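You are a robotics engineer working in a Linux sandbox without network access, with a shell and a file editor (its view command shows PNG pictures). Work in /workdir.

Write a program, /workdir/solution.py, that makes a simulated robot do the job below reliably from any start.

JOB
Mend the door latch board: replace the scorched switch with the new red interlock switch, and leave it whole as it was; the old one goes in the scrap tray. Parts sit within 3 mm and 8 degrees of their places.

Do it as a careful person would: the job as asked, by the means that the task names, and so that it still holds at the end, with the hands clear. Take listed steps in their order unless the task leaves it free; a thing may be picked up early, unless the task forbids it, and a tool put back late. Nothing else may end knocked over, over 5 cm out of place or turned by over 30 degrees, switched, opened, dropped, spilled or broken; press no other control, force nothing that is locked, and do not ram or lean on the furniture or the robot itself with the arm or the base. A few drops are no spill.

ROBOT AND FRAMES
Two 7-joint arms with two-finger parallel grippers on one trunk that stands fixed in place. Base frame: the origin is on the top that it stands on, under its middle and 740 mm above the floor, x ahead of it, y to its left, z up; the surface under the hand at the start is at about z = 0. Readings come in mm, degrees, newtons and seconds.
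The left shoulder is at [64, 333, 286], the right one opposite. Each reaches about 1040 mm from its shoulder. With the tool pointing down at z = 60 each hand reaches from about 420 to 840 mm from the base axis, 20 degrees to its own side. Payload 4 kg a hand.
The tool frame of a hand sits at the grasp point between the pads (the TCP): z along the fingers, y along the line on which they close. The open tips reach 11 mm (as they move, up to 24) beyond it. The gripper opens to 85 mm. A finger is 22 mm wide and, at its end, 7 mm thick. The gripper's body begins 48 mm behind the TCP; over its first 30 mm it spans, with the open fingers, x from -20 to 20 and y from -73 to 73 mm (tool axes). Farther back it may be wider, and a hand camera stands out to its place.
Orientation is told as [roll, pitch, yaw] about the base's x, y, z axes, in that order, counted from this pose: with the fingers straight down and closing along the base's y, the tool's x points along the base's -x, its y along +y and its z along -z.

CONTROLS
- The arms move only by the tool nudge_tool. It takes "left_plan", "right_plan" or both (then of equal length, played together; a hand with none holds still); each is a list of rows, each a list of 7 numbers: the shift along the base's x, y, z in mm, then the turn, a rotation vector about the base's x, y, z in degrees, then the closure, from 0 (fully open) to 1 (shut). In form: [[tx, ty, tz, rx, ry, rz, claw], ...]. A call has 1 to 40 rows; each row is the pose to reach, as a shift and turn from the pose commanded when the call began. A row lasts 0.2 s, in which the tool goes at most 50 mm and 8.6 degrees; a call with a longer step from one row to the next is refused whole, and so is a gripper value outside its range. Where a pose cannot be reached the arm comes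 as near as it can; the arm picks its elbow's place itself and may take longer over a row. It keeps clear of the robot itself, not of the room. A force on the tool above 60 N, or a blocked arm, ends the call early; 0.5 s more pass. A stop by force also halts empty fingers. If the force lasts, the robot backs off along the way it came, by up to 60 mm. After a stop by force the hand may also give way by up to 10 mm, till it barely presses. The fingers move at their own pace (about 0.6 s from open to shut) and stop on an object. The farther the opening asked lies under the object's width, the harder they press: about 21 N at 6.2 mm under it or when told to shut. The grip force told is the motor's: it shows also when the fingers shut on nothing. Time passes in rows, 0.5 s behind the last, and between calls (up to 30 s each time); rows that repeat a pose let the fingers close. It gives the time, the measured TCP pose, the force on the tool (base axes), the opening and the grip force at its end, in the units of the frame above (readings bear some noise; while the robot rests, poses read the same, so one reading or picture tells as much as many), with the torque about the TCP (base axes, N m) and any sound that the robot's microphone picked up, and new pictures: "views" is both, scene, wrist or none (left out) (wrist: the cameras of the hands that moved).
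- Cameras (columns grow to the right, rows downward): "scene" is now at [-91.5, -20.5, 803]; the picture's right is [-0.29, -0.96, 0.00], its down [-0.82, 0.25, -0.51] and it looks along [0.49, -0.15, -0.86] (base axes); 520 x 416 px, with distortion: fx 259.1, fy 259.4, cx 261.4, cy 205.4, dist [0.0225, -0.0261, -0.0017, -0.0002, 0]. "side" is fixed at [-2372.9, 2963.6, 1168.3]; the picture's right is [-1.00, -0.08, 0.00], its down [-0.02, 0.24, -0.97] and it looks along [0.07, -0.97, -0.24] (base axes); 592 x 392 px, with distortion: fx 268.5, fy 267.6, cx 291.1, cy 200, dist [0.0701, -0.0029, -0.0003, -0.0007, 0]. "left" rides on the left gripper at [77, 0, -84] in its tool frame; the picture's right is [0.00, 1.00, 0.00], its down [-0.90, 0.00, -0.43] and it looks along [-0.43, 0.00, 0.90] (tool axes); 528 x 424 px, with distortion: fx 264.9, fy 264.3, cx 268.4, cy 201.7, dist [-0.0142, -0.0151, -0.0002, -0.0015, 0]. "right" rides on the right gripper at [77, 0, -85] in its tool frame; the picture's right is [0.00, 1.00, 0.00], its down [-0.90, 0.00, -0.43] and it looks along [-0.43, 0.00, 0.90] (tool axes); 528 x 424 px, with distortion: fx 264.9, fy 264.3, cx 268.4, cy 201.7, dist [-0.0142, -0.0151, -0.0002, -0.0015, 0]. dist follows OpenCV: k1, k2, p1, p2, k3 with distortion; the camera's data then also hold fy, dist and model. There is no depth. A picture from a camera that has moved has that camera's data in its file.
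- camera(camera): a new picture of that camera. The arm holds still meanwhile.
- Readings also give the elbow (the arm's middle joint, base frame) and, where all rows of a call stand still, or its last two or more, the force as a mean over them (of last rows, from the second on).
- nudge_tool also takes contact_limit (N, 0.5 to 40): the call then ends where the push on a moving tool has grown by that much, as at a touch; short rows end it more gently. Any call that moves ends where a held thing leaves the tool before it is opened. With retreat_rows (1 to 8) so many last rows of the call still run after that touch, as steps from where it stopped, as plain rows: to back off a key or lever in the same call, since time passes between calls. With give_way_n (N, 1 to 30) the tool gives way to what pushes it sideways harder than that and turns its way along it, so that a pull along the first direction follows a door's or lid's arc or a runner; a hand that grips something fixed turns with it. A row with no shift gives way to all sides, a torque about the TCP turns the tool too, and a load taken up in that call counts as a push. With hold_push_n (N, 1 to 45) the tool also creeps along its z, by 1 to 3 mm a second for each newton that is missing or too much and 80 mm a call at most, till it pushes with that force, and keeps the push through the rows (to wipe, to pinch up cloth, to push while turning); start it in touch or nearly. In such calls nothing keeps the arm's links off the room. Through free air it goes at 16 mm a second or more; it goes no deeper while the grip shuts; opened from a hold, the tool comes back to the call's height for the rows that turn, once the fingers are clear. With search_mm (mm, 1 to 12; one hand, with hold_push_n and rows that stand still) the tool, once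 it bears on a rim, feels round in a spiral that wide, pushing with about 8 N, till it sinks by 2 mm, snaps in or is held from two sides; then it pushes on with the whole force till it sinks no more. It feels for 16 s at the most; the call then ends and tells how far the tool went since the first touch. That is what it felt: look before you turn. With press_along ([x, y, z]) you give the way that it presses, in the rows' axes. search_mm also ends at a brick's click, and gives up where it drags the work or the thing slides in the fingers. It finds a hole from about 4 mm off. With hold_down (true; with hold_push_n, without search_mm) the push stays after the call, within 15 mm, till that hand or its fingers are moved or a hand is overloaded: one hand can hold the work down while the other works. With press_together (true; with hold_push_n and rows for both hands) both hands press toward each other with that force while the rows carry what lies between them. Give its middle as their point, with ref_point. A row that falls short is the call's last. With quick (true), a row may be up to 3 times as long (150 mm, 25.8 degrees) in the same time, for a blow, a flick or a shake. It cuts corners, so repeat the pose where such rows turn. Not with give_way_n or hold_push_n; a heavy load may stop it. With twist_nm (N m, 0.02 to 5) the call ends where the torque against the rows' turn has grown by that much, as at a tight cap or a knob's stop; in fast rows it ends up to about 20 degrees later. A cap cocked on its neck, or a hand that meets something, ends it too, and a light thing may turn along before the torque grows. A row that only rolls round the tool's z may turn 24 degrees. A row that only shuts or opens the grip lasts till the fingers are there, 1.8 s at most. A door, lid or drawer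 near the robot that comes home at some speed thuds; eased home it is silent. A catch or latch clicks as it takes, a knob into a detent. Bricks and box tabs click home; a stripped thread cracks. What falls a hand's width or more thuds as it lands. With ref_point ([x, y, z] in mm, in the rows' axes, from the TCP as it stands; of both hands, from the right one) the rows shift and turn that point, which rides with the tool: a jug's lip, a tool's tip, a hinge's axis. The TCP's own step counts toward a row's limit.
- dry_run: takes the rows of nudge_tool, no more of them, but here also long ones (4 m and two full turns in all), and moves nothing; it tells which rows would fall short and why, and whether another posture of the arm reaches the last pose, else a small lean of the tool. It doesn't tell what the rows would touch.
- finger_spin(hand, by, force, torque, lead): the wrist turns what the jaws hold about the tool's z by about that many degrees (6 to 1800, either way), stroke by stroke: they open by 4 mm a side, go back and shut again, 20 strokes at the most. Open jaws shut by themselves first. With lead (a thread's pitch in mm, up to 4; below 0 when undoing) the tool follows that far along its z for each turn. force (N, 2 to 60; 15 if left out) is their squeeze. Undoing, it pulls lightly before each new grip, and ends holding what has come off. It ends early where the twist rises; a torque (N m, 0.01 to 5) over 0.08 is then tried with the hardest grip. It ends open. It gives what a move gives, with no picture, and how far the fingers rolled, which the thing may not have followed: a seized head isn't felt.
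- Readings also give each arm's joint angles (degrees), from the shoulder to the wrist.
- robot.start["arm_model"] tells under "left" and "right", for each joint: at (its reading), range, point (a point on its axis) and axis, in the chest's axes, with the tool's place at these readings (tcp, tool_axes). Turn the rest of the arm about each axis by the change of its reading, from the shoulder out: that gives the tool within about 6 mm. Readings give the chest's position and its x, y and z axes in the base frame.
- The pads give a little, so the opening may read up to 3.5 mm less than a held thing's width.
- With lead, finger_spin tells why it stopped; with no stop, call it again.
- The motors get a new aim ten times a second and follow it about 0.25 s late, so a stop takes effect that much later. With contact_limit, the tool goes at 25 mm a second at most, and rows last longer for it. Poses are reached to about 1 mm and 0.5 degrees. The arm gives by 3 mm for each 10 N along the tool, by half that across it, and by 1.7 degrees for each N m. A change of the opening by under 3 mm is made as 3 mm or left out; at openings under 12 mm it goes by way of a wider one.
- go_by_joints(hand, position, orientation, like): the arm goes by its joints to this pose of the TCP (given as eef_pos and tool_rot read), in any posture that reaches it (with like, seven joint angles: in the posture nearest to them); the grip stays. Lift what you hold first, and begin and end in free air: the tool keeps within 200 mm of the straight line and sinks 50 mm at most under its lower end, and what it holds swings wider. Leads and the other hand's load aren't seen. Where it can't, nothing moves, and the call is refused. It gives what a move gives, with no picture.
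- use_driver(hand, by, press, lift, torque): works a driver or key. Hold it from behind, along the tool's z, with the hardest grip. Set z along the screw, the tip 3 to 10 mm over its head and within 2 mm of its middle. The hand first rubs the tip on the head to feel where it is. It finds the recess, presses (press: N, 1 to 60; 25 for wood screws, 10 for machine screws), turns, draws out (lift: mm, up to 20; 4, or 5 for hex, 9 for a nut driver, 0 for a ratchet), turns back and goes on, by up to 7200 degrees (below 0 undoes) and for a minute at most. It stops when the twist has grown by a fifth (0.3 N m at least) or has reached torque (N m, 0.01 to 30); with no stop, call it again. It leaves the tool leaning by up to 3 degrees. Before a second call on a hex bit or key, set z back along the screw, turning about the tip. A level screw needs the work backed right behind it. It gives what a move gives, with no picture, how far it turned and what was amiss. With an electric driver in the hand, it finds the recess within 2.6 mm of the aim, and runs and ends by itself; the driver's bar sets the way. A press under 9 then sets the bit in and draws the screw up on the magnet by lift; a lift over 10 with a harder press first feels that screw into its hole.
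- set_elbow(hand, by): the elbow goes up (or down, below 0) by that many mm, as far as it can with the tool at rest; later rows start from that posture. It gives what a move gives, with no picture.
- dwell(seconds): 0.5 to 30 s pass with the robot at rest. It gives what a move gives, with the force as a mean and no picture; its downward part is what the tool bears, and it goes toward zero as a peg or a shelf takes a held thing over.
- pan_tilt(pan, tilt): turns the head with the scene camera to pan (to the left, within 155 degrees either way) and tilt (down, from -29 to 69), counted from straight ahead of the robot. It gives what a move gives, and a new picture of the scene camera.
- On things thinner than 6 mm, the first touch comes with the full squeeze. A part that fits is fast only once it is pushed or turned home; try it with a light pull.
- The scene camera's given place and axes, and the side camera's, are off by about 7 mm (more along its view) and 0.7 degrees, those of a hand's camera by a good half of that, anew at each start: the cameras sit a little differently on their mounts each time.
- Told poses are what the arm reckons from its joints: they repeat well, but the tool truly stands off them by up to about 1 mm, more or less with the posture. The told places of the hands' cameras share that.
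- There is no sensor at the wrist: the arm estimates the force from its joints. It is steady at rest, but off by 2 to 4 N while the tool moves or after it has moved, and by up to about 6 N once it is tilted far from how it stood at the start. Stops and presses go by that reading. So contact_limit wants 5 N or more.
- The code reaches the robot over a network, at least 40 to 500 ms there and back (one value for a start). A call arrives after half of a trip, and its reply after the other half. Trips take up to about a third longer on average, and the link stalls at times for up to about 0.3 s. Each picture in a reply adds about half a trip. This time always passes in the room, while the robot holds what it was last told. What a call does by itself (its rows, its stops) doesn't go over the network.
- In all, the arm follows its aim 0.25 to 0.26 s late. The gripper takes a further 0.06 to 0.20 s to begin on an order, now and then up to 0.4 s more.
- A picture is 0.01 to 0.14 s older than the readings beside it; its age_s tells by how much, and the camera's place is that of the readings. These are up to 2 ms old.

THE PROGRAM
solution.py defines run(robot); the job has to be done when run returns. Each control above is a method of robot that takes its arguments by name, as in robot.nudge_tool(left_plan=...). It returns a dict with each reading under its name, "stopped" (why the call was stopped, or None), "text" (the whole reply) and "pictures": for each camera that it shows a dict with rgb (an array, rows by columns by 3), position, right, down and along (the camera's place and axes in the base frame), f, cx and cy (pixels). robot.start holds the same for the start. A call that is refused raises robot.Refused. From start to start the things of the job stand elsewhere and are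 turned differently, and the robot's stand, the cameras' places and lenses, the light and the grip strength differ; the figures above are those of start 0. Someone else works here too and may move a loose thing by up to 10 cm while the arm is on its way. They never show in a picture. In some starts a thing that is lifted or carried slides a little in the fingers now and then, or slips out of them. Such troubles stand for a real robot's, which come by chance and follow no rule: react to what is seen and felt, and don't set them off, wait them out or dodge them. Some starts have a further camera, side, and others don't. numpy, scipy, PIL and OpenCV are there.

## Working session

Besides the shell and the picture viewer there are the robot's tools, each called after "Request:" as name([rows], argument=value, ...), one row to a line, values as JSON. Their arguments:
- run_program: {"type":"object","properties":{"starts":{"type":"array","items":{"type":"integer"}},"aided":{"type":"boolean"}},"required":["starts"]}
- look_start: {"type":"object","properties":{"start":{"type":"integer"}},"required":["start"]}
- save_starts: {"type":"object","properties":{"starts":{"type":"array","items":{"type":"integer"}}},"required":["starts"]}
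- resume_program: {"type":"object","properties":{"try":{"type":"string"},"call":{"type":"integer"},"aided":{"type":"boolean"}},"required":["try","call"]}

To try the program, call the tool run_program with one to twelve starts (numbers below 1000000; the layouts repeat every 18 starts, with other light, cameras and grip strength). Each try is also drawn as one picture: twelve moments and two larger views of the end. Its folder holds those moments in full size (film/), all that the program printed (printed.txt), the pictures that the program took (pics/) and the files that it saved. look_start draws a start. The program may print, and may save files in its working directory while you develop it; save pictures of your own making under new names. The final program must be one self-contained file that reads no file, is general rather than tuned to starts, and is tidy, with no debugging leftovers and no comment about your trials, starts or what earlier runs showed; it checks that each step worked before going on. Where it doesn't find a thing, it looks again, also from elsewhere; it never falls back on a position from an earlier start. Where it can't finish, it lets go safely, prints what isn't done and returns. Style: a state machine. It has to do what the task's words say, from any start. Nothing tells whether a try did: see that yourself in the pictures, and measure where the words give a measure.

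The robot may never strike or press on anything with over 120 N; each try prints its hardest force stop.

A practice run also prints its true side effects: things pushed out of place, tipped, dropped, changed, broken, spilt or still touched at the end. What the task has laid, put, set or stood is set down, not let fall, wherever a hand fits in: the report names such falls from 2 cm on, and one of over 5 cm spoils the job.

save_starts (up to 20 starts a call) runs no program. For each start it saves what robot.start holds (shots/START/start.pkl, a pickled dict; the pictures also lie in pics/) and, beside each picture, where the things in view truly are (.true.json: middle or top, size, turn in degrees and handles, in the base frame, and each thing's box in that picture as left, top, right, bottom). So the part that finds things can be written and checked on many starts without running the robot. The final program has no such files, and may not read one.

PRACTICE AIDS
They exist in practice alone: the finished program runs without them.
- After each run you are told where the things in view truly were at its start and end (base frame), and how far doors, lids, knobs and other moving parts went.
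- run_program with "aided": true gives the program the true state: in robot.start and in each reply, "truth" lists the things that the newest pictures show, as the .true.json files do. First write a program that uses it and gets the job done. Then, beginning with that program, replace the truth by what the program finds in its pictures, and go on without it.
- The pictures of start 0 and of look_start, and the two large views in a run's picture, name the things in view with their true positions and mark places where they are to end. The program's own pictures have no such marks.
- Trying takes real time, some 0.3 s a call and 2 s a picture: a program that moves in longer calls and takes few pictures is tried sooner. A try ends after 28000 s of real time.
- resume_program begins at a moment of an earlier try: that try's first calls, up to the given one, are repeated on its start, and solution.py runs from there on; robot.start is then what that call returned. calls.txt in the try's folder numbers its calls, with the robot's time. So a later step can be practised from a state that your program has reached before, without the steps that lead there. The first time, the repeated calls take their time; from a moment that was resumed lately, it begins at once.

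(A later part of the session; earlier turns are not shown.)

```bash
cd /workdir && sed -n 272,310p runs/024_start6/log.txt | cut -c1-230; echo; sed -n 228,240p runs/024_start6/log.txt | cut -c1-230; python3 dev/ex.py 024_start4 45
```

```text
  #190 go_by r n=1 d=[0 0 0]  -> [189.5 -73.   82.2] [ -0.1   0.2 114.6] F=[-0.2 -1.6 -0.1] o=85.3 el=677  
  look v053 right [189.5 -73.   82.2] y114.6 t0.2
    EXAM v053 retainer cap c=[159.1 -35.4  47.5] up=[0. 0. 1.] BOARD sup=0.77 truth c=[159.0, -36.0, 49.0] tilt=0 err=1.6
== press_cap t=347.1 cpu=26
  #192 nudge r n=7 d=[-30.4  37.6  17.8]  -> [158.8 -35.8  99.5] [  0.3  -0.2 164.7] F=[ 0.  -0.3 -0.1] o=85.3 el=677  
  #193 nudge r n=4 d=[0. 0. 0.]  -> [158.8 -35.9  99.4] [  0.3  -0.3 164.5] F=[ 0.  -0.3 -0.1] o=28.0 el=677  
  look v054 right [158.8 -35.9  99.4] y164.5 t-0.3
    fit BOARD [204.91  14.36   0.  ] y-135.3 t-0.0 d=[ 0.58 -1.17  0.  ] dy=0.11 sup=0.88
  #195 nudge r n=4 d=[0. 0. 0.]  -> [158.8 -35.9  99.4] [  0.3  -0.3 164.5] F=[ 0.  -0.3 -0.1] o=0.0 el=677  
  #196 nudge r n=3 d=[ 0.9 -1.  -8.2] {'contact_limit': 7.0} -> [160.2 -37.4  91.7] [ -0.1  -0.3 164.6] F=[-1.3  0.3  1.7] o=0.0 el=675  
  #197 nudge r n=19 d=[  0.   0. -18.] {'contact_limit': 7.0} -> [160.2 -36.6  80.1] [ -0.2  -0.2 164.6] F=[-0.5 -0.5  2.3] o=0.0 el=669 stopped in row 17 (right hand): the force on the tool changed by as much as was asked; the co
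  #198 nudge r n=40 d=[  0.   0. -25.] {'contact_limit': 24.0} -> [160.2 -36.4  80.1] [ -0.2  -0.2 164.6] F=[-0.9  0.   1.8] o=0.0 el=669 stopped in row 17 (right hand): the force on the tool changed by as much as was asked; the c
  #199 nudge r n=1 d=[ 0.  -0.2  0. ] {'contact_limit': 40.0} -> [160.  -37.1  80. ] [ -0.2  -0.2 164.6] F=[-1.   0.8  0.9] o=0.0 el=670  
  #200 nudge r n=2 d=[ 0.   0.  19.9]  -> [159.6 -37.  100. ] [ -0.2  -0.2 164.6] F=[-0.6  0.  -2. ] o=0.0 el=678  
  look v055 right [159.6 -37.  100. ] y164.6 t-0.2
    fit BOARD [204.88  14.3    0.  ] y-135.3 t-0.0 d=[-0.04 -0.06  0.  ] dy=-0.02 sup=0.91
    fit CAP [159.55 -36.75  40.  ] y-135.3 t-0.0 d=[-0.15 -0.02  0.  ] dy=0.00 sup=0.91
== inspect t=366.7 cpu=26
  #202 nudge r n=11 d=[ 111.5 -125.7   80. ]  -> [ 271.4 -162.8  179.2] [ 0.   0.  83.3] F=[-1.5  0.8 -0.4] o=0.0 el=705  
  look v056 right [ 271.4 -162.8  179.2] y83.3 t0.0
    spot ['SCORCHED'] 0.52 [ 240.12 -188.45    4.  ] y150.0 t-0.0
  #204 nudge r n=13 d=[0.  0.1 0.2]  -> [ 271.4 -162.7  179.7] [  0.    0.  173.7] F=[ 0.5 -0.6 -0.4] o=0.0 el=705  
  look v057 right [ 271.4 -162.7  179.7] y173.7 t0.0
    spot ['SCORCHED'] 0.66 [ 238.62 -189.95    4.  ] y150.0 t-0.0
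  #206 nudge r n=9 d=[-79.8 209.2 -49.9]  -> [191.4  46.9 129.8] [  0.1   0.4 112.1] F=[-1.2 -1.7  1.2] o=0.0 el=665  
  look v058 right [191.4  46.9 129.8] y112.1 t0.4
  #208 nudge r n=20 d=[25.  -9.7  0. ]  -> [216.8  37.4 129.7] [   0.3    0.1 -101.9] F=[-2.3 -0.2 -0.5] o=0.0 el=654  
  #209 nudge r n=17 d=[20.6 -9.7  0.1]  -> [237.4  27.1 130.1] [ 0.2  0.1 22.2] F=[-2.2  0.1  0. ] o=0.0 el=600  
  #210 go_by r n=1 d=[0 0 0]  -> [237.1  27.6 130.3] [-0.1 -0.1 22.2] F=[-2.5 -0.8 -0.9] o=0.0 el=659  
  look v059 right [237.1  27.6 130.3] y22.2 t-0.1
    fit BOARD [204.62  14.59   0.  ] y-135.5 t-0.0 d=[-0.25  0.29  0.  ] dy=-0.15 sup=0.90
    fit CAP [256.21  59.32  40.  ] y-135.5 t-0.0 d=[-0.04  0.24  0.  ] dy=0.00 sup=0.92
    fit BOARD [204.62  14.58   0.  ] y-135.5 t-0.0 d=[ 0. -0.  0.] dy=0.00 sup=0.90
    fit CAP [158.47 -36.65  40.  ] y-135.5 t-0.0 d=[-0.85 -0.33  0.  ] dy=0.00 sup=0.82
== withdraw t=388.8 cpu=26
  #212 nudge r n=1 d=[ 0.   0.  19.7]  -> [236.8  28.  149.8] [ 0.  -0.1 22.2] F=[-1.7 -0.3 -0.5] o=0.0 el=666  

  look v045 right [255.6  60.5  79.5] y-75.7 t0.2
    fit CAP [255.97  60.68  52.1 ] y-135.4 t-0.2 d=[-0.47  1.22  0.  ] dy=0.00 sup=0.76
    fit BOARD [204.53  15.5    0.  ] y-135.5 t-0.0 d=[-0.02  0.41  0.  ] dy=-0.04 sup=0.90
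  #160 nudge r n=1 d=[ 0.5 -0.9  0. ]  -> [256.   59.1  79.3] [ -0.1   0.1 -75.7] F=[0.  0.2 0.6] o=17.6 el=633  
  #161 nudge r n=18 d=[ -0.1   0.2 -18. ] {'contact_limit': 7.0} -> [255.6  59.9  67.8] [ -0.1   0.1 -75.7] F=[ 0.2 -0.6  1. ] o=17.6 el=627 stopped in row 17 (right hand): the force on the tool changed by as much as was asked; th
  #162 nudge r n=17 d=[ 0.  0. -8.] {'contact_limit': 24.0} -> [255.5  59.8  66.5] [  0.1   0.2 -75.6] F=[-2.1 -3.8 16.1] o=17.6 el=627  ['heard: snap']
  #163 nudge r n=1 d=[0.  0.  6.7] {'contact_limit': 40.0} -> [255.5  59.8  66.5] [  0.1   0.2 -75.6] F=[0.  0.1 0.8] o=17.6 el=627  
  #164 nudge r n=4 d=[0. 0. 0.]  -> [255.5  59.7  66.4] [  0.1   0.2 -75.6] F=[0.  0.  0.3] o=29.5 el=627  
  #165 nudge r n=4 d=[ 0.   0.  33.5]  -> [255.2  60.   99.8] [  0.2   0.2 -75.6] F=[-0.7  0.4 -2.4] o=29.5 el=642  
  look v046 right [255.2  60.   99.8] y-75.6 t0.2
    fit BOARD [204.34  15.54   0.  ] y-135.4 t-0.0 d=[-0.19  0.03  0.  ] dy=0.05 sup=0.95
    fit CAP [255.08  60.3   40.  ] y-135.4 t-0.0 d=[-0.84  0.22  0.  ] dy=0.00 sup=0.67
== fit_cap t=302.9 cpu=24
45 scorched switch [ 320.33 -346.72   27.  ] [ 0.36 -0.   -0.93] [([319.0, -343.0, 27.0], 159)]
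```

View /workdir/view/a.png

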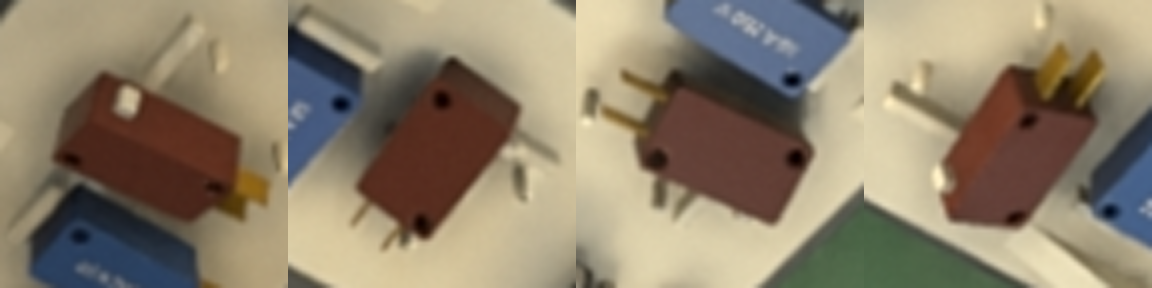

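```bash
cd /workdir && ls runs/024_start6 | grep -v "^v[0-9]\|^ex[0-9]"; sed -n 190,202p runs/024_start6/calls.txt; python3 - <<'E'
import pickle
for n in (8,20,46,53,54,55,59):
    d=pickle.load(open(f'/workdir/runs/024_start6/v{n:03d}.pkl','rb'))
    print(n,[ {k:v for k,v in t.items() if k not in('box',)} for t in d['truth'] if 'cap' in t['name']])
E
cat > solution.py <<'E'
import numpy as np
def run(robot):
    def go(dz, n, claw=1.0, **k):
        rows=[[0,0,dz*(i+1)/n,0,0,0,claw] for i in range(n)]
        r=robot.nudge_tool(right_plan=rows, **k)
        print(dz,k,r["right_eef_pos"],r["right_contact_force"],r["stopped"], [l for l in r["text"].split("\n") if "heard" in l])
        return r
    def tr():
        r=robot.camera(camera="right")
        print([(t["centre"],t["tilt"]) for t in r["truth"] if "cap" in t["name"]])
    tr()
    for i in range(7):
        go(-2.5,5)
    tr()
    go(30,10)
    tr()
E
```

```text
calls.txt
film
film.png
log.txt
pics
printed.txt
solution.py
190 347.1 s go_by_joints
191 347.4 s camera
192 350.7 s nudge_tool
193 352.7 s nudge_tool
194 352.9 s camera
195 355.0 s nudge_tool
196 356.4 s nudge_tool
197 360.5 s nudge_tool
198 364.6 s nudge_tool
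199 365.6 s nudge_tool
200 366.7 s nudge_tool
201 367.0 s camera
202 370.1 s nudge_tool
8 [{'name': 'retainer cap', 'centre': [255.0, 59.0, 47.0], 'size': [18.0, 18.0, 15.0], 'yaw': -135.0, 'tilt': 0, 'foot_top_z': [40.0, 55.0]}, {'name': 'retainer cap', 'centre': [159.0, -36.0, 47.0], 'size': [18.0, 18.0, 15.0], 'yaw': -135.0, 'tilt': 0, 'foot_top_z': [40.0, 55.0]}]
20 [{'name': 'retainer cap', 'centre': [297.0, -44.0, 8.0], 'size': [18.0, 18.0, 15.0], 'yaw': -150.0, 'tilt': 0, 'foot_top_z': [0.0, 15.0]}, {'name': 'retainer cap', 'centre': [119.0, 64.0, 8.0], 'size': [18.0, 18.0, 15.0], 'yaw': -150.0, 'tilt': 0, 'foot_top_z': [0.0, 15.0]}]
46 [{'name': 'retainer cap', 'centre': [255.0, 59.0, 47.0], 'size': [18.0, 18.0, 15.0], 'yaw': -134.0, 'tilt': 0, 'foot_top_z': [40.0, 55.0]}, {'name': 'retainer cap', 'centre': [119.0, 64.0, 8.0], 'size': [18.0, 18.0, 15.0], 'yaw': -150.0, 'tilt': 0, 'foot_top_z': [0.0, 15.0]}]
53 [{'name': 'retainer cap', 'centre': [255.0, 59.0, 47.0], 'size': [18.0, 18.0, 15.0], 'yaw': -134.0, 'tilt': 0, 'foot_top_z': [40.0, 55.0]}, {'name': 'retainer cap', 'centre': [159.0, -36.0, 49.0], 'size': [18.0, 18.0, 15.0], 'yaw': -143.0, 'tilt': 0, 'foot_top_z': [41.0, 56.0]}]
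54 [{'name': 'retainer cap', 'centre': [255.0, 59.0, 47.0], 'size': [18.0, 18.0, 15.0], 'yaw': -134.0, 'tilt': 0, 'foot_top_z': [40.0, 55.0]}, {'name': 'retainer cap', 'centre': [159.0, -36.0, 49.0], 'size': [18.0, 18.0, 15.0], 'yaw': -143.0, 'tilt': 0, 'foot_top_z': [41.0, 56.0]}]
55 [{'name': 'retainer cap', 'centre': [255.0, 59.0, 47.0], 'size': [18.0, 18.0, 15.0], 'yaw': -134.0, 'tilt': 0, 'foot_top_z': [40.0, 55.0]}, {'name': 'retainer cap', 'centre': [158.0, -36.0, 49.0], 'size': [18.0, 18.0, 15.0], 'yaw': -143.0, 'tilt': 0, 'foot_top_z': [41.0, 56.0]}]
59 [{'name': 'retainer cap', 'centre': [255.0, 59.0, 47.0], 'size': [18.0, 18.0, 15.0], 'yaw': -134.0, 'tilt': 0, 'foot_top_z': [40.0, 55.0]}, {'name': 'retainer cap', 'centre': [158.0, -36.0, 49.0], 'size': [18.0, 18.0, 15.0], 'yaw': -143.0, 'tilt': 0, 'foot_top_z': [41.0, 56.0]}]
```

Request:
resume_program(try="runs/024_start6", call=197, aided=true)

```text
start 6: the program ran to its end; ended at 377 s after 11 calls; force stops 0; side effects: none; picture: runs/025_start6/film.png
truly, at the start (base frame, mm): latch board middle [207.0, 12.0, 24.0], turned -135.0 degrees; grey monitor switch middle [237.0, 36.0, 24.0], turned -135.0 degrees; red interlock switch middle [234.0, 179.0, 5.0], turned -96.0 degrees; keeper bar middle [207.0, 12.0, 34.0], turned -135.0 degrees; retainer cap middle [255.0, 59.0, 47.0], turned -135.0 degrees; retainer cap middle [159.0, -36.0, 47.0], turned -135.0 degrees; scorched switch middle [209.0, 8.0, 24.0], turned -135.0 degrees; scrap top [237.0, -185.0, 4.0], turned -90.0 degrees; leaflet middle [472.0, 10.0, 133.0], turned -75.0 degrees; scrap tray middle [237.0, -185.0, 12.0], turned -90.0 degrees
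truly, at the end (base frame, mm): latch board middle [207.0, 12.0, 24.0], turned -135.0 degrees; grey monitor switch middle [237.0, 36.0, 24.0], turned -135.0 degrees; red interlock switch middle [209.0, 8.0, 24.0], turned -135.0 degrees; blue sensing switch middle [181.0, -21.0, 24.0], turned -135.0 degrees; keeper bar middle [207.0, 12.0, 34.0], turned -135.0 degrees; retainer cap middle [255.0, 59.0, 47.0], turned -134.0 degrees; retainer cap middle [158.0, -36.0, 49.0], turned -142.0 degrees; scorched switch middle [235.0, -192.0, 9.0], turned 150.0 degrees; scrap top [237.0, -185.0, 4.0], turned -90.0 degrees; scrap tray middle [237.0, -185.0, 12.0], turned -90.0 degrees; leaflet middle [472.0, 10.0, 133.0], turned -75.0 degrees
[([255.0, 59.0, 47.0], 0), ([158.0, -36.0, 49.0], 0)]
-2.5 {} [160.3, -36.4, 79.7] [-0.5, -0.1, 8.7] None []
-2.5 {} [160.3, -36.4, 79.7] [-0.6, -1.1, 13.5] None []
-2.5 {} [160.3, -36.3, 79.6] [-1.0, -2.1, 19.3] None []
-2.5 {} [160.3, -36.3, 79.5] [-1.3, -3.6, 27.3] None []
-2.5 {} [160.4, -36.0, 79.5] [-1.5, -4.7, 32.7] None []
-2.5 {} [160.4, -36.0, 79.4] [-2.0, -6.3, 40.7] None []
-2.5 {} [160.6, -35.6, 79.6] [-2.2, -6.6, 45.9] None []
[([255.0, 59.0, 47.0], 0), ([159.0, -36.0, 49.0], 0)]
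30 {} [160.2, -36.8, 92.8] [-1.1, 0.4, -1.6] None []
[([255.0, 59.0, 47.0], 0), ([158.0, -36.0, 49.0], 0)]
```

```bash
cd /workdir && cat > solution.py <<'E'
import numpy as np
def run(robot):
    def go(d, n, claw=1.0, **k):
        rows=[[*(np.array(d)*(i+1)/n),0,0,0,claw] for i in range(n)]
        r=robot.nudge_tool(right_plan=np.array(rows).tolist(), **k)
        print(d,k,r["right_eef_pos"],r["right_contact_force"],r["stopped"], [l for l in r["text"].split("\n") if "heard" in l])
        return r
    def tr():
        r=robot.camera(camera="right")
        print([(t["centre"],t["tilt"],t["yaw"]) for t in r["truth"] if "cap" in t["name"]])
    tr()
    go([0,0,-7.5],8)
    for d in ([2,0,0],[2,0,0],[-4,2,0],[0,2,0],[-2,-4,0],[-2,0,0],[4,-2,0],[0,-2,0],[0,4,0]):
        go(d,3); tr()
    go([0,0,30],10)
    tr()
E
grep -h "snap" runs/019_*/log.txt runs/02[1-4]_*/log.txt | cut -c1-200 | head -40; grep -h "contact_limit': 35" runs/019_start0/log.txt | cut -c1-220
```

```text
  #156 nudge l n=17 d=[ 0.  0. -8.] {'contact_limit': 32.0} -> [ 314.8 -189.3   66.1] [ -0.2   0.1 156. ] F=[-0.6  5.2 12.6] o=18.0  ['heard: snap']
  #176 nudge l n=17 d=[ 0.  0. -8.] {'contact_limit': 32.0} -> [ 439.  -245.5   66. ] [   0.2    0.  -143.9] F=[-2.5  4.   9.1] o=17.7  ['heard: snap']
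  #139 nudge r n=17 d=[ 0.  0. -8.] {'contact_limit': 32.0} -> [255.2 204.   65.9] [ -0.2   0.  -54.7] F=[-1.8 -5.4 13.9] o=17.8  ['heard: snap']
  #159 nudge r n=17 d=[ 0.  0. -8.] {'contact_limit': 32.0} -> [197.9  79.6  66.3] [  0.3   0.  -84.2] F=[ 2.3 -3.5 15.8] o=17.8  ['heard: snap']
  #227 nudge l n=17 d=[ 0.  0. -8.] {'contact_limit': 32.0} -> [219.6  64.9  65.7] [ 0.1  0.1 96.5] F=[-1.4  4.2 18.6] o=17.6  ['heard: snap']
  #247 nudge l n=17 d=[ 0.  0. -8.] {'contact_limit': 32.0} -> [235.6 -70.5  66.5] [  0.1   0.  156.5] F=[-0.7  4.4 17.5] o=17.6  ['heard: snap']
  #179 nudge r n=17 d=[ 0.  0. -8.] {'contact_limit': 32.0} -> [280.2 112.4  66.5] [  0.1   0.1 -24.4] F=[-1.1 -3.7 15.7] o=17.9  ['heard: snap']
  #199 nudge r n=17 d=[ 0.  0. -8.] {'contact_limit': 32.0} -> [223.4 -12.3  66.4] [ -0.2   0.  -84.6] F=[-2.4 -3.  18.6] o=17.6  ['heard: snap']
  #137 nudge l n=17 d=[ 0.  0. -8.] {'contact_limit': 32.0} -> [249.1 -86.4  66.5] [ -0.1   0.1 138.8] F=[-2.3  4.8 16. ] o=18.1  ['heard: snap']
  #168 nudge l n=33 d=[  0.   0. -16.] {'contact_limit': 32.0} -> [ 352.4 -177.5   78.5] [-0.2 -0.2 18.7] F=[-4.   3.1 24.6] o=0.0  ['heard: snap']
  #139 nudge r n=17 d=[ 0.  0. -8.] {'contact_limit': 32.0} -> [235.3 184.8  66.8] [ -0.1  -0.1 -45.4] F=[-0.2 -4.7 13.4] o=17.7  ['heard: snap']
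  #159 nudge r n=17 d=[ 0.  0. -8.] {'contact_limit': 32.0} -> [199.7  52.8  66.5] [  0.2  -0.2 -75.1] F=[-2.  -2.7 15.6] o=17.7  ['heard: snap']
  #142 nudge r n=17 d=[ 0.  0. -8.] {'contact_limit': 32.0} -> [191.3 244.4  66.8] [  -0.2   -0.3 -112.8] F=[-2.  -7.2 13.9] o=17.6  ['heard: snap']
  #162 nudge r n=17 d=[ 0.  0. -8.] {'contact_limit': 32.0} -> [273.9 137.8  66. ] [  0.2   0.1 -82.4] F=[ 0.  -3.9 13.7] o=17.6  ['heard: snap']
  #260 nudge l n=17 d=[ 0.  0. -8.] {'contact_limit': 32.0} -> [ 326.2 -214.8   66.4] [  0.   -0.1 124.5] F=[-3.6  7.  12. ] o=17.9  ['heard: snap']
  #280 nudge l n=17 d=[ 0.  0. -8.] {'contact_limit': 32.0} -> [ 398.7 -325.9   69.9] [ -0.1  12.2 154.3] F=[-1.9  6.3  9.2] o=17.7  ['heard: snap']
  #198 nudge r n=17 d=[ 0.  0. -8.] {'contact_limit': 32.0} -> [229.7 149.8  66.7] [  0.    0.  169.3] F=[-1.1 -4.  14.1] o=17.7 el=595  ['heard: snap']
  #218 nudge r n=17 d=[ 0.  0. -8.] {'contact_limit': 32.0} -> [139.3  47.   66.4] [   0.    -0.3 -160.9] F=[-1.3 -4.7 16.4] o=17.7 el=644  ['heard: snap']
  #535 nudge r n=17 d=[ 0.  0. -8.] {'contact_limit': 32.0} -> [249.2 -87.4  64.9] [ -0.1  -0.1 139.7] F=[-2.  -2.4 18.4] o=18.0 el=651  ['heard: snap']
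  #555 nudge r n=17 d=[ 0.  0. -8.] {'contact_limit': 32.0} -> [ 352.6 -175.5   66.3] [   0.    -0.2 -160.2] F=[-3.7 -3.6 18.9] o=17.6 el=655  ['heard: snap']
  #425 nudge l n=17 d=[ 0.  0. -8.] {'contact_limit': 32.0} -> [ 237.9 -344.4   66.7] [ 0.1 -0.2 66.2] F=[ 1.8  7.5 10.5] o=17.7 el=428  ['heard: snap']
  #445 nudge l n=17 d=[ 0.  0. -8.] {'contact_limit': 32.0} -> [ 374.5 -324.8   67.8] [ 0.1 12.1 66.2] F=[1.5 3.  9.7] o=17.7 el=438  ['heard: snap']
  #351 nudge l n=2 d=[0. 0. 0.] {'hold_push_n': 9.0, 'search_mm': 4.0} -> [ 327.4 -219.7   68.1] [  0.3 -12.   94.3] F=[-1.3 -1.4  0.1] o=17.7 el=464 stopped in row 2 (left hand): it sank and bears ag
  #278 nudge r n=17 d=[ 0.  0. -8.] {'contact_limit': 24.0} -> [ 314.4 -190.1   64.5] [ -0.1   0.  125.5] F=[-1.7 -1.8 15.6] o=18.0 el=657  ['heard: snap']
  #298 nudge r n=17 d=[ 0.  0. -8.] {'contact_limit': 24.0} -> [ 439.3 -244.9   65.9] [   0.     0.2 -144.2] F=[-4.4 -2.2 15.8] o=17.7 el=641  ['heard: snap']
  #174 nudge r n=17 d=[ 0.  0. -8.] {'contact_limit': 24.0} -> [280.1 112.3  66.4] [  0.    0.  -24.4] F=[-1.8 -3.7 15.6] o=17.9 el=602  ['heard: snap']
  #194 nudge r n=17 d=[ 0.  0. -8.] {'contact_limit': 24.0} -> [223.2 -11.4  66. ] [  0.3  -0.3 -84.3] F=[-0.7 -6.4 20.2] o=17.6 el=651  ['heard: snap']
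  #218 nudge l n=17 d=[ 0.  0. -8.] {'contact_limit': 24.0} -> [ 322.3 -218.5   68.3] [   0.1   12.2 -145.2] F=[-2.1  3.7 12.2] o=17.9 el=503  ['heard: snap']
  #251 nudge r n=17 d=[ 0.  0. -8.] {'contact_limit': 24.0} -> [ 404.6 -327.2   64.9] [ 0.1 -0.2 64.6] F=[-3.1  2.9 17.1] o=17.9 el=655  ['heard: snap']
  #292 nudge r n=17 d=[ 0.  0. -8.] {'contact_limit': 24.0} -> [279.3 112.6  67.1] [  0.2  -0.2 -24.2] F=[-0.3 -4.7 17.1] o=17.9 el=591  ['heard: snap']
  #312 nudge r n=17 d=[ 0.  0. -8.] {'contact_limit': 24.0} -> [223.5 -12.2  65.6] [ -0.3   0.2 -83.8] F=[-3.4 -4.3 20.4] o=17.6 el=650  ['heard: snap']
  #185 nudge r n=17 d=[ 0.  0. -8.] {'contact_limit': 24.0} -> [190.9 245.2  66.8] [   0.2    0.3 -113. ] F=[-0.3 -4.8 10.7] o=17.5 el=549  ['heard: snap']
  #205 nudge r n=17 d=[ 0.  0. -8.] {'contact_limit': 24.0} -> [273.2 136.8  66.3] [  0.    0.  -82.8] F=[-2.4 -7.3 13.6] o=17.5 el=594  ['heard: snap']
  #181 nudge l n=17 d=[ 0.  0. -8.] {'contact_limit': 24.0} -> [ 314.5 -189.7   66.7] [ -0.3  -0.1 155.5] F=[-1.2  5.3 12.7] o=18.0 el=556  ['heard: snap']
  #244 nudge r n=19 d=[  0.   0. -18.] {'contact_limit': 7.0} -> [ 439.1 -245.5   79.1] [  0.1  -0.1 -53.7] F=[1.1 0.3 0.4] o=0.0 el=643 stopped in row 18 (right hand): the force on the tool changed b
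  #150 nudge r n=17 d=[ 0.  0. -8.] {'contact_limit': 24.0} -> [255.2 203.7  66. ] [ -0.1   0.  -54.8] F=[-2.  -3.4 11.9] o=17.8 el=562  ['heard: snap']
  #170 nudge r n=17 d=[ 0.  0. -8.] {'contact_limit': 24.0} -> [198.4  79.7  66.2] [ -0.1   0.1 -84.6] F=[-1.6 -5.6 19.1] o=17.8 el=626  ['heard: snap']
  #183 nudge r n=17 d=[ 0.  0. -8.] {'contact_limit': 24.0} -> [280.1 112.2  66.4] [  0.1   0.2 -24.6] F=[-3.1 -3.6 15.8] o=17.9 el=603  ['heard: snap']
  #282 nudge r n=17 d=[ 0.  0. -8.] {'contact_limit': 24.0} -> [223.7 -11.   66.4] [   0.    -0.1 -144.2] F=[-2.5 -5.5 20.4] o=17.6 el=649  ['heard: snap']
  #205 nudge l n=17 d=[ 0.  0. -8.] {'contact_limit': 24.0} -> [249.8 -86.4  67.1] [  0.1  -0.2 108.9] F=[-2.3  5.8 16.1] o=17.6 el=616  ['heard: snap']
  #29 nudge l n=8 d=[ 0.  0. 14.] {'contact_limit': 35.0} -> [ 315.1 -189.    81.1] [ 0.1 -0.1 35.5] F=[ 0.2  1.1 -1.2] o=17.7  ['heard: pop']
  #45 nudge l n=8 d=[ 0.  0. 14.] {'contact_limit': 35.0} -> [ 439.4 -245.4   81.8] [-0.1  0.   5.8] F=[ 0.1  2.1 -0.3] o=17.7  ['heard: pop']
  #62 nudge l n=13 d=[ 0.   0.  24.7] {'contact_limit': 35.0} -> [ 377.2 -217.1   79.8] [ -0.2  -0.1 155.9] F=[-0.1  1.6 -0.4] o=15.9  
  #91 nudge r n=7 d=[ 0.  0. 13.] {'contact_limit': 35.0} -> [ 379.3 -214.2   58.2] [  -0.2    0.3 -114.4] F=[1.2 0.4 0. ] o=15.9  
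  #112 nudge l n=4 d=[0. 0. 6.] {'contact_limit': 35.0} -> [ 213.9 -114.4   32.8] [  0.    0.1 141.6] F=[-0.5  1.1 -1.8] o=15.9  
  #130 nudge l n=4 d=[0. 0. 6.] {'contact_limit': 35.0} -> [ 196.8 -256.9   32.3] [  0.1   0.  150. ] F=[ 0.3  1.2 -0.2] o=15.9  
  #148 nudge l n=3 d=[0. 0. 6.] {'contact_limit': 35.0} -> [ 229.4 -191.3   33.6] [  0.   -0.1 150. ] F=[ 1.4  1.3 -0.5] o=18.0  
  #168 nudge l n=4 d=[0. 0. 6.] {'contact_limit': 35.0} -> [ 319.4 -305.7   33.2] [   0.3    0.  -150.4] F=[-0.1  0.5 -1.2] o=17.7  
```

Request:
resume_program(try="runs/024_start6", call=197, aided=true)

```text
start 6: the program ran to its end; ended at 382 s after 22 calls; force stops 0; side effects: none; picture: runs/026_start6/film.png
truly, at the start (base frame, mm): latch board middle [207.0, 12.0, 24.0], turned -135.0 degrees; grey monitor switch middle [237.0, 36.0, 24.0], turned -135.0 degrees; red interlock switch middle [234.0, 179.0, 5.0], turned -96.0 degrees; keeper bar middle [207.0, 12.0, 34.0], turned -135.0 degrees; retainer cap middle [255.0, 59.0, 47.0], turned -135.0 degrees; retainer cap middle [159.0, -36.0, 47.0], turned -135.0 degrees; scorched switch middle [209.0, 8.0, 24.0], turned -135.0 degrees; scrap top [237.0, -185.0, 4.0], turned -90.0 degrees; leaflet middle [472.0, 10.0, 133.0], turned -75.0 degrees; scrap tray middle [237.0, -185.0, 12.0], turned -90.0 degrees
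truly, at the end (base frame, mm): latch board middle [207.0, 12.0, 24.0], turned -135.0 degrees; grey monitor switch middle [237.0, 36.0, 24.0], turned -135.0 degrees; red interlock switch middle [209.0, 8.0, 24.0], turned -135.0 degrees; blue sensing switch middle [181.0, -21.0, 24.0], turned -135.0 degrees; keeper bar middle [207.0, 12.0, 34.0], turned -135.0 degrees; retainer cap middle [255.0, 59.0, 47.0], turned -134.0 degrees; retainer cap middle [158.0, -36.0, 49.0], turned -143.0 degrees; scorched switch middle [235.0, -192.0, 9.0], turned 150.0 degrees; scrap top [237.0, -185.0, 4.0], turned -90.0 degrees; scrap tray middle [237.0, -185.0, 12.0], turned -90.0 degrees; leaflet middle [472.0, 10.0, 133.0], turned -75.0 degrees
[([255.0, 59.0, 47.0], 0, -134.0), ([158.0, -36.0, 49.0], 0, -143.0)]
[0, 0, -7.5] {} [160.3, -36.4, 79.6] [-1.0, -2.4, 19.4] None []
[2, 0, 0] {} [160.5, -36.3, 79.6] [-5.5, -2.9, 23.0] None []
[([255.0, 59.0, 47.0], 0, -134.0), ([159.0, -36.0, 49.0], 0, -143.0)]
[2, 0, 0] {} [160.7, -36.1, 79.5] [-8.0, -3.3, 22.9] None []
[([255.0, 59.0, 47.0], 0, -134.0), ([159.0, -36.0, 49.0], 0, -143.0)]
[-4, 2, 0] {} [160.6, -35.8, 79.6] [-0.4, -6.2, 23.1] None []
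[([255.0, 59.0, 47.0], 0, -134.0), ([158.0, -36.0, 49.0], 0, -142.0)]
[0, 2, 0] {} [160.5, -35.5, 79.6] [1.6, -8.5, 24.0] None []
[([255.0, 59.0, 47.0], 0, -134.0), ([158.0, -36.0, 49.0], 0, -142.0)]
[-2, -4, 0] {} [160.3, -35.6, 79.6] [3.9, -3.7, 21.2] None []
[([255.0, 59.0, 47.0], 0, -134.0), ([158.0, -36.0, 49.0], 0, -143.0)]
[-2, 0, 0] {} [160.1, -35.5, 79.7] [6.4, -2.6, 20.3] None []
[([255.0, 59.0, 47.0], 0, -134.0), ([158.0, -36.0, 49.0], 0, -143.0)]
[4, -2, 0] {} [160.3, -35.6, 79.7] [-1.8, 0.2, 20.3] None []
[([255.0, 59.0, 47.0], 0, -134.0), ([158.0, -36.0, 49.0], 0, -143.0)]
[0, -2, 0] {} [160.3, -36.0, 79.7] [-2.8, 3.4, 19.7] None []
[([255.0, 59.0, 47.0], 0, -134.0), ([158.0, -36.0, 49.0], 0, -143.0)]
[0, 4, 0] {} [160.4, -35.9, 79.7] [-1.1, -2.9, 21.6] None []
[([255.0, 59.0, 47.0], 0, -134.0), ([158.0, -36.0, 49.0], 0, -143.0)]
[0, 0, 30] {} [160.1, -36.7, 102.3] [0.0, -0.8, -1.1] None []
[([255.0, 59.0, 47.0], 0, -134.0), ([158.0, -36.0, 49.0], 0, -143.0)]
```

```bash
cd /workdir && python3 - <<'E'
import pickle,glob
for r in sorted(glob.glob('runs/0[0-2]*_start*')):
    vs=sorted(glob.glob(r+'/v[0-9]*.pkl'))
    if not vs: continue
    d=pickle.load(open(vs[-1],'rb'))
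    if not isinstance(d,dict) or not d.get('truth'): continue
    b=[t for t in d['truth'] if t['name']=='latch board']
    if not b: continue
    print(r,[(t['centre'][2],(t['yaw']-b[0]['yaw']+180)%360-180) for t in d['truth'] if 'cap' in t['name']])
E
grep -h -B4 -A3 "o=0.0.*snap\|stopped in row 18 (right hand).*snap" runs/019_start2[0-9]/log.txt runs/02[1-4]_*/log.txt | cut -c1-330 | head -40
```

```text
runs/018_start11 [(47.0, 0.0), (47.0, 0.0)]
runs/018_start17 [(47.0, 0.0), (47.0, 0.0)]
runs/018_start8 [(8.0, -109.0), (47.0, 0.0)]
runs/020_start1 [(47.0, 2.0), (47.0, 0.0)]
runs/020_start12 []
runs/020_start15 [(47.0, -1.0), (47.0, 1.0)]
runs/020_start3 [(8.0, -121.0), (8.0, -19.0)]
runs/020_start4 [(47.0, 0.0)]
runs/020_start7 [(8.0, -3.0), (47.0, 0.0)]
runs/021_start12 [(47.0, 0.0), (47.0, 1.0)]
runs/021_start15 [(8.0, -5.0), (8.0, -7.0)]
runs/021_start3 [(47.0, -153.0), (47.0, 3.0)]
runs/021_start4 [(47.0, 0.0), (47.0, 1.0)]
runs/021_start7 [(47.0, 121.0)]
runs/022_start0 [(47.0, -56.0), (47.0, 0.0)]
runs/022_start15 [(8.0, -7.0), (8.0, -7.0)]
runs/022_start2 [(47.0, 0.0), (47.0, -1.0)]
runs/022_start7 [(47.0, -45.0), (47.0, -65.0)]
runs/023_start2 [(47.0, 0.0), (47.0, -1.0)]
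runs/023_start5 [(8.0, -15.0)]
runs/023_start9 [(47.0, 0.0), (47.0, 1.0)]
runs/024_start0 [(47.0, 0.0), (47.0, -26.0)]
runs/024_start1 [(47.0, 1.0), (47.0, 0.0)]
runs/024_start2 [(47.0, 0.0), (47.0, 49.0)]
runs/024_start3 [(47.0, -22.0), (47.0, -94.0)]
runs/024_start4 [(8.0, -6.0), (8.0, -6.0)]
runs/024_start5 [(47.0, -18.0), (47.0, 1.0)]
runs/024_start6 [(47.0, 1.0), (49.0, -8.0)]
runs/024_start8 [(47.0, 24.0), (47.0, 0.0)]
    fit BOARD [ 298.06 -134.86    0.  ] y-41.2 t-0.0 d=[-0.07 -0.14  0.  ] dy=-0.00 sup=0.88
  #165 nudge l n=4 d=[0. 0. 0.]  -> [ 351.9 -177.1  100.4] [-0.1  0.3 18.7] F=[-0.3 -2.2  1.5] o=0.0  
  #166 nudge l n=3 d=[ 0.2  0.5 -8.8] {'contact_limit': 7.0} -> [ 352.4 -176.2   91.1] [ 0.2 -0.2 18.8] F=[ 0.5 -2.   2.2] o=0.0  
  #167 nudge l n=19 d=[  0.   0. -18.] {'contact_limit': 7.0} -> [ 352.3 -177.    79.8] [ 0.1 -0.2 18.8] F=[-0.7 -1.4  2. ] o=0.0 stopped in row 19 (left hand): the force on the tool changed by as much as was asked; the commanded pose now lies on the row's line, as far along as the tool got 
  #168 nudge l n=33 d=[  0.   0. -16.] {'contact_limit': 32.0} -> [ 352.4 -177.5   78.5] [-0.2 -0.2 18.7] F=[-4.   3.1 24.6] o=0.0  ['heard: snap']
  #169 nudge l n=1 d=[ 0.   0.  14.7] {'contact_limit': 40.0} -> [ 352.2 -177.1   78.7] [ 0.  -0.2 18.8] F=[ 0.4 -3.3  2.9] o=0.0  
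  #170 nudge l n=3 d=[ 0.   0.  21.5]  -> [ 352.2 -176.4   99.9] [ 0.1 -0.1 18.8] F=[ 0.6 -0.9 -0.1] o=0.0  
  look v046 left [ 352.2 -176.4   99.9] y18.8 t-0.1
--
  look v065 right [ 439.6 -245.   100.4] y-54.7 t0.2
    fit BOARD [ 374.91 -222.76    0.  ] y-23.8 t-0.0 d=[-0.51 -1.01  0.  ] dy=0.65 sup=0.94
  #242 nudge r n=4 d=[0. 0. 0.]  -> [ 439.6 -245.1  100.4] [ -0.1   0.2 -54.7] F=[-0.2  0.4  0. ] o=0.0 el=652  
  #243 nudge r n=3 d=[-0.6 -0.7 -8.9] {'contact_limit': 7.0} -> [ 438.8 -246.6   91. ] [  0.1  -0.1 -53.7] F=[ 0.8 -0.2  1.8] o=0.0 el=649  
  #244 nudge r n=19 d=[  0.   0. -18.] {'contact_limit': 7.0} -> [ 439.1 -245.5   79.1] [  0.1  -0.1 -53.7] F=[1.1 0.3 0.4] o=0.0 el=643 stopped in row 18 (right hand): the force on the tool changed by as much as was asked; the commanded pose now lies on the row's line, as far along as the tool got ['heard: snap']
  #245 nudge r n=40 d=[  0.   0. -25.] {'contact_limit': 24.0} -> [ 439.4 -246.3   78.4] [  0.1  -0.1 -53.8] F=[ 0.  -0.9  2.2] o=0.0 el=643 stopped in row 20 (right hand): the force on the tool changed by as much as was asked; the commanded pose now lies on the row's line, as far along as the tool got 
  #246 nudge r n=1 d=[-0.3  0.8  0. ] {'contact_limit': 40.0} -> [ 438.4 -244.8   78.4] [  0.2  -0.1 -53.7] F=[ 0.2 -0.5  0.4] o=0.0 el=643  
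  #247 nudge r n=3 d=[ 0.   0.  21.6]  -> [ 438.2 -245.4   99.8] [  0.2  -0.2 -53.7] F=[-0.1 -0.6  1. ] o=0.0 el=653  
--
  look v054 right [158.8 -35.9  99.4] y164.5 t-0.3
    fit BOARD [204.91  14.36   0.  ] y-135.3 t-0.0 d=[ 0.58 -1.17  0.  ] dy=0.11 sup=0.88
  #195 nudge r n=4 d=[0. 0. 0.]  -> [158.8 -35.9  99.4] [  0.3  -0.3 164.5] F=[ 0.  -0.3 -0.1] o=0.0 el=677  
  #196 nudge r n=3 d=[ 0.9 -1.  -8.2] {'contact_limit': 7.0} -> [160.2 -37.4  91.7] [ -0.1  -0.3 164.6] F=[-1.3  0.3  1.7] o=0.0 el=675  
  #197 nudge r n=19 d=[  0.   0. -18.] {'contact_limit': 7.0} -> [160.2 -36.6  80.1] [ -0.2  -0.2 164.6] F=[-0.5 -0.5  2.3] o=0.0 el=669 stopped in row 17 (right hand): the force on the tool changed by as much as was asked; the commanded pose now lies on the row's line, as far along as the tool got ['heard: snap']
  #198 nudge r n=40 d=[  0.   0. -25.] {'contact_limit': 24.0} -> [160.2 -36.4  80.1] [ -0.2  -0.2 164.6] F=[-0.9  0.   1.8] o=0.0 el=669 stopped in row 17 (right hand): the force on the tool changed by as much as was asked; the commanded pose now lies on the row's line, as far along as the tool got 
  #199 nudge r n=1 d=[ 0.  -0.2  0. ] {'contact_limit': 40.0} -> [160.  -37.1  80. ] [ -0.2  -0.2 164.6] F=[-1.   0.8  0.9] o=0.0 el=670  
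  #200 nudge r n=2 d=[ 0.   0.  19.9]  -> [159.6 -37.  100. ] [ -0.2  -0.2 164.6] F=[-0.6  0.  -2. ] o=0.0 el=678  
```

```bash
cd /workdir && cat > solution.py <<'E'
import numpy as np
def run(robot):
    def go(d, n, claw=1.0, **k):
        rows=[[*(np.array(d)*(i+1)/n),0,0,0,claw] for i in range(n)]
        r=robot.nudge_tool(right_plan=np.array(rows).tolist(), **k)
        print(d,k,r["right_eef_pos"],r["right_contact_force"],r["right_opening"],r["stopped"], [l for l in r["text"].split("\n") if "heard" in l])
        return r
    def tr():
        r=robot.camera(camera="right")
        print([(t["centre"],t["tilt"],t["yaw"]) for t in r["truth"] if "cap" in t["name"]])
    tr()
    go([0,0,10],2)
    go([0,0,0],4,0.65)
    go([0,0,-22],8,0.65)
    go([0,0,0],4,1.0)
    tr()
    go([0,0,-7],8,1.0); tr()
    go([0,0,7],4,1.0); tr()
    for i in range(6):
        go([0,0,1.5],3); tr()
E
```

```text
(no output)
```

Request:
resume_program(try="runs/024_start6", call=197, aided=true)

```text
start 6: the program ran to its end; ended at 384 s after 22 calls; force stops 0; side effects: lb cap1 is still touched; picture: runs/027_start6/film.png
truly, at the start (base frame, mm): latch board middle [207.0, 12.0, 24.0], turned -135.0 degrees; grey monitor switch middle [237.0, 36.0, 24.0], turned -135.0 degrees; red interlock switch middle [234.0, 179.0, 5.0], turned -96.0 degrees; keeper bar middle [207.0, 12.0, 34.0], turned -135.0 degrees; retainer cap middle [255.0, 59.0, 47.0], turned -135.0 degrees; retainer cap middle [159.0, -36.0, 47.0], turned -135.0 degrees; scorched switch middle [209.0, 8.0, 24.0], turned -135.0 degrees; scrap top [237.0, -185.0, 4.0], turned -90.0 degrees; leaflet middle [472.0, 10.0, 133.0], turned -75.0 degrees; scrap tray middle [237.0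, -185.0, 12.0], turned -90.0 degrees
truly, at the end (base frame, mm): latch board middle [207.0, 12.0, 27.0], turned -135.0 degrees; grey monitor switch middle [238.0, 36.0, 26.0], turned -135.0 degrees; red interlock switch middle [209.0, 8.0, 27.0], turned -135.0 degrees; blue sensing switch middle [181.0, -21.0, 28.0], turned -135.0 degrees; keeper bar middle [208.0, 12.0, 37.0], turned -135.0 degrees; retainer cap middle [256.0, 60.0, 48.0], turned -133.0 degrees; retainer cap middle [159.0, -36.0, 53.0], turned -141.0 degrees; scorched switch middle [235.0, -192.0, 9.0], turned 150.0 degrees; scrap top [237.0, -185.0, 4.0], turned -90.0 degrees; scrap tray middle [237.0, -185.0, 12.0], turned -90.0 degrees; leaflet middle [472.0, 10.0, 133.0], turned -75.0 degrees
[([255.0, 59.0, 47.0], 0, -134.0), ([158.0, -36.0, 49.0], 0, -143.0)]
[0, 0, 10] {} [160.1, -36.6, 89.6] [-1.0, -0.6, -1.3] 0.0 None []
[0, 0, 0] {} [160.0, -36.5, 89.7] [-0.9, -0.6, -1.4] 30.0 None []
[0, 0, -22] {} [159.9, -36.8, 67.5] [-1.0, -0.3, -0.2] 30.0 None []
[0, 0, 0] {} [160.0, -36.3, 67.7] [-0.8, 0.8, -0.1] 17.6 None []
[([255.0, 59.0, 47.0], 0, -134.0), ([158.0, -36.0, 49.0], 0, -143.0)]
[0, 0, -7] {} [160.0, -36.3, 67.7] [-1.8, -2.9, 18.8] 17.6 None []
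[([255.0, 59.0, 47.0], 0, -134.0), ([158.0, -36.0, 49.0], 0, -141.0)]
[0, 0, 7] {} [160.0, -36.4, 67.7] [-1.0, 0.2, 0.0] 17.6 None []
[([255.0, 59.0, 47.0], 0, -134.0), ([158.0, -36.0, 49.0], 0, -141.0)]
[0, 0, 1.5] {} [160.0, -36.4, 67.7] [-1.0, -0.1, -3.4] 17.6 None []
[([255.0, 59.0, 47.0], 0, -134.0), ([158.0, -36.0, 49.0], 0, -141.0)]
[0, 0, 1.5] {} [160.0, -36.4, 67.7] [-0.9, 0.5, -9.9] 17.6 None []
[([255.0, 59.0, 47.0], 0, -134.0), ([158.0, -36.0, 49.0], 0, -141.0)]
[0, 0, 1.5] {} [160.5, -36.2, 68.9] [-0.3, 0.8, -10.6] 17.6 None []
[([255.0, 60.0, 47.0], 0, -134.0), ([159.0, -36.0, 50.0], 0, -141.0)]
[0, 0, 1.5] {} [160.8, -36.2, 70.5] [0.9, 1.7, -12.2] 17.6 None []
[([256.0, 60.0, 48.0], 1, -133.0), ([159.0, -36.0, 51.0], 1, -141.0)]
[0, 0, 1.5] {} [161.0, -36.1, 71.6] [2.3, 1.5, -12.9] 17.6 None []
[([256.0, 60.0, 48.0], 1, -134.0), ([159.0, -36.0, 52.0], 1, -141.0)]
[0, 0, 1.5] {} [161.1, -36.0, 72.4] [1.9, 1.9, -12.9] 17.6 None []
[([256.0, 60.0, 48.0], 2, -133.0), ([159.0, -36.0, 53.0], 1, -141.0)]
```

```bash
cd /workdir && grep -n "contact_limit': 35" runs/024_start6/log.txt | head -3 | cut -c1-200; cat > solution.py <<'E'
import numpy as np
def run(robot):
    def go(d, n, claw=1.0, **k):
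        rows=[[*(np.array(d)*(i+1)/n),0,0,0,claw] for i in range(n)]
        r=robot.nudge_tool(right_plan=np.array(rows).tolist(), **k)
        print(d,k,r["right_eef_pos"],r["right_contact_force"],r["right_opening"],r["stopped"], [l for l in r["text"].split("\n") if "heard" in l])
        return r
    def tr():
        r=robot.camera(camera="right")
        print([(t["centre"],t["tilt"],t["yaw"]) for t in r["truth"] if "cap" in t["name"] or "board" in t["name"]])
    tr()
    for i in range(9):
        go([0,0,1.5],3); tr()
E
```

```text
52:  #30 nudge r n=8 d=[ 0.  0. 14.] {'contact_limit': 35.0} -> [256.4  60.   81.4] [  0.1   0.  -15.4] F=[-0.4  0.1 -2.1] o=17.6 el=631  ['heard: pop']
72:  #46 nudge r n=8 d=[ 0.  0. 14.] {'contact_limit': 35.0} -> [158.8 -36.1  80.9] [  -0.1   -0.2 -105.4] F=[-1.   0.2 -2.3] o=17.6 el=671  ['heard: pop']
92:  #62 nudge r n=13 d=[ 0.   0.  24.7] {'contact_limit': 35.0} -> [208.2  12.   80.2] [   0.1   -0.2 -135.1] F=[-0.9  1.1 -3. ] o=16.0 el=651  
```

Request:
resume_program(try="runs/024_start6", call=29, aided=true)

```text
start 6: the program ran to its end; ended at 79 s after 19 calls; force stops 0; side effects: lb cap0 is still touched; picture: runs/028_start6/film.png
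truly, at the start (base frame, mm): latch board middle [207.0, 12.0, 24.0], turned -135.0 degrees; grey monitor switch middle [237.0, 36.0, 24.0], turned -135.0 degrees; red interlock switch middle [234.0, 179.0, 5.0], turned -96.0 degrees; keeper bar middle [207.0, 12.0, 34.0], turned -135.0 degrees; retainer cap middle [255.0, 59.0, 47.0], turned -135.0 degrees; retainer cap middle [159.0, -36.0, 47.0], turned -135.0 degrees; scorched switch middle [209.0, 8.0, 24.0], turned -135.0 degrees; scrap top [237.0, -185.0, 4.0], turned -90.0 degrees; leaflet middle [472.0, 10.0, 133.0], turned -75.0 degrees; scrap tray middle [237.0, -185.0, 12.0], turned -90.0 degrees
truly, at the end (base frame, mm): latch board middle [207.0, 12.0, 24.0], turned -135.0 degrees; grey monitor switch middle [237.0, 36.0, 24.0], turned -135.0 degrees; red interlock switch middle [234.0, 179.0, 5.0], turned -96.0 degrees; blue sensing switch middle [181.0, -21.0, 24.0], turned -135.0 degrees; keeper bar middle [207.0, 12.0, 34.0], turned -135.0 degrees; retainer cap middle [255.0, 60.0, 60.0], turned -135.0 degrees; retainer cap middle [159.0, -36.0, 47.0], turned -135.0 degrees; scorched switch middle [209.0, 8.0, 24.0], turned -135.0 degrees; scrap top [237.0, -185.0, 4.0], turned -90.0 degrees; leaflet middle [472.0, 10.0, 133.0], turned -75.0 degrees; scrap tray middle [237.0, -185.0, 12.0], turned -90.0 degrees
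[([207.0, 12.0, 24.0], 0, -135.0), ([255.0, 59.0, 47.0], 0, -135.0), ([159.0, -36.0, 47.0], 0, -135.0)]
[0, 0, 1.5] {} [255.5, 59.4, 67.7] [-1.0, -1.2, -1.9] 17.6 None []
[([207.0, 12.0, 24.0], 0, -135.0), ([255.0, 59.0, 47.0], 0, -135.0), ([159.0, -36.0, 47.0], 0, -135.0)]
[0, 0, 1.5] {} [255.5, 59.4, 67.7] [-0.8, -0.2, -5.1] 17.6 None []
[([207.0, 12.0, 24.0], 0, -135.0), ([255.0, 59.0, 47.0], 0, -135.0), ([159.0, -36.0, 47.0], 0, -135.0)]
[0, 0, 1.5] {} [255.8, 59.7, 71.6] [-1.5, -0.3, -0.5] 17.6 None ['heard: pop']
[([207.0, 12.0, 24.0], 0, -135.0), ([255.0, 60.0, 51.0], 0, -135.0), ([159.0, -36.0, 47.0], 0, -135.0)]
[0, 0, 1.5] {} [256.0, 59.8, 73.8] [-1.2, 0.2, -1.9] 17.6 None []
[([207.0, 12.0, 24.0], 0, -135.0), ([255.0, 60.0, 53.0], 0, -135.0), ([159.0, -36.0, 47.0], 0, -135.0)]
[0, 0, 1.5] {} [256.0, 59.9, 74.8] [-0.2, 0.2, -2.5] 17.6 None []
[([207.0, 12.0, 24.0], 0, -135.0), ([255.0, 60.0, 54.0], 0, -135.0), ([159.0, -36.0, 47.0], 0, -135.0)]
[0, 0, 1.5] {} [255.9, 59.8, 76.9] [-0.3, 0.4, -2.0] 17.6 None []
[([207.0, 12.0, 24.0], 0, -135.0), ([255.0, 60.0, 56.0], 0, -135.0), ([159.0, -36.0, 47.0], 0, -135.0)]
[0, 0, 1.5] {} [256.0, 59.7, 77.8] [-0.7, 0.7, -2.4] 17.6 None []
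[([207.0, 12.0, 24.0], 0, -135.0), ([255.0, 60.0, 57.0], 0, -135.0), ([159.0, -36.0, 47.0], 0, -135.0)]
[0, 0, 1.5] {} [256.0, 59.7, 79.8] [-1.1, 0.1, -2.5] 17.6 None []
[([207.0, 12.0, 24.0], 0, -135.0), ([255.0, 60.0, 59.0], 0, -135.0), ([159.0, -36.0, 47.0], 0, -135.0)]
[0, 0, 1.5] {} [255.9, 59.9, 80.9] [-0.6, 0.5, -2.5] 17.6 None []
[([207.0, 12.0, 24.0], 0, -135.0), ([255.0, 60.0, 60.0], 0, -135.0), ([159.0, -36.0, 47.0], 0, -135.0)]
```

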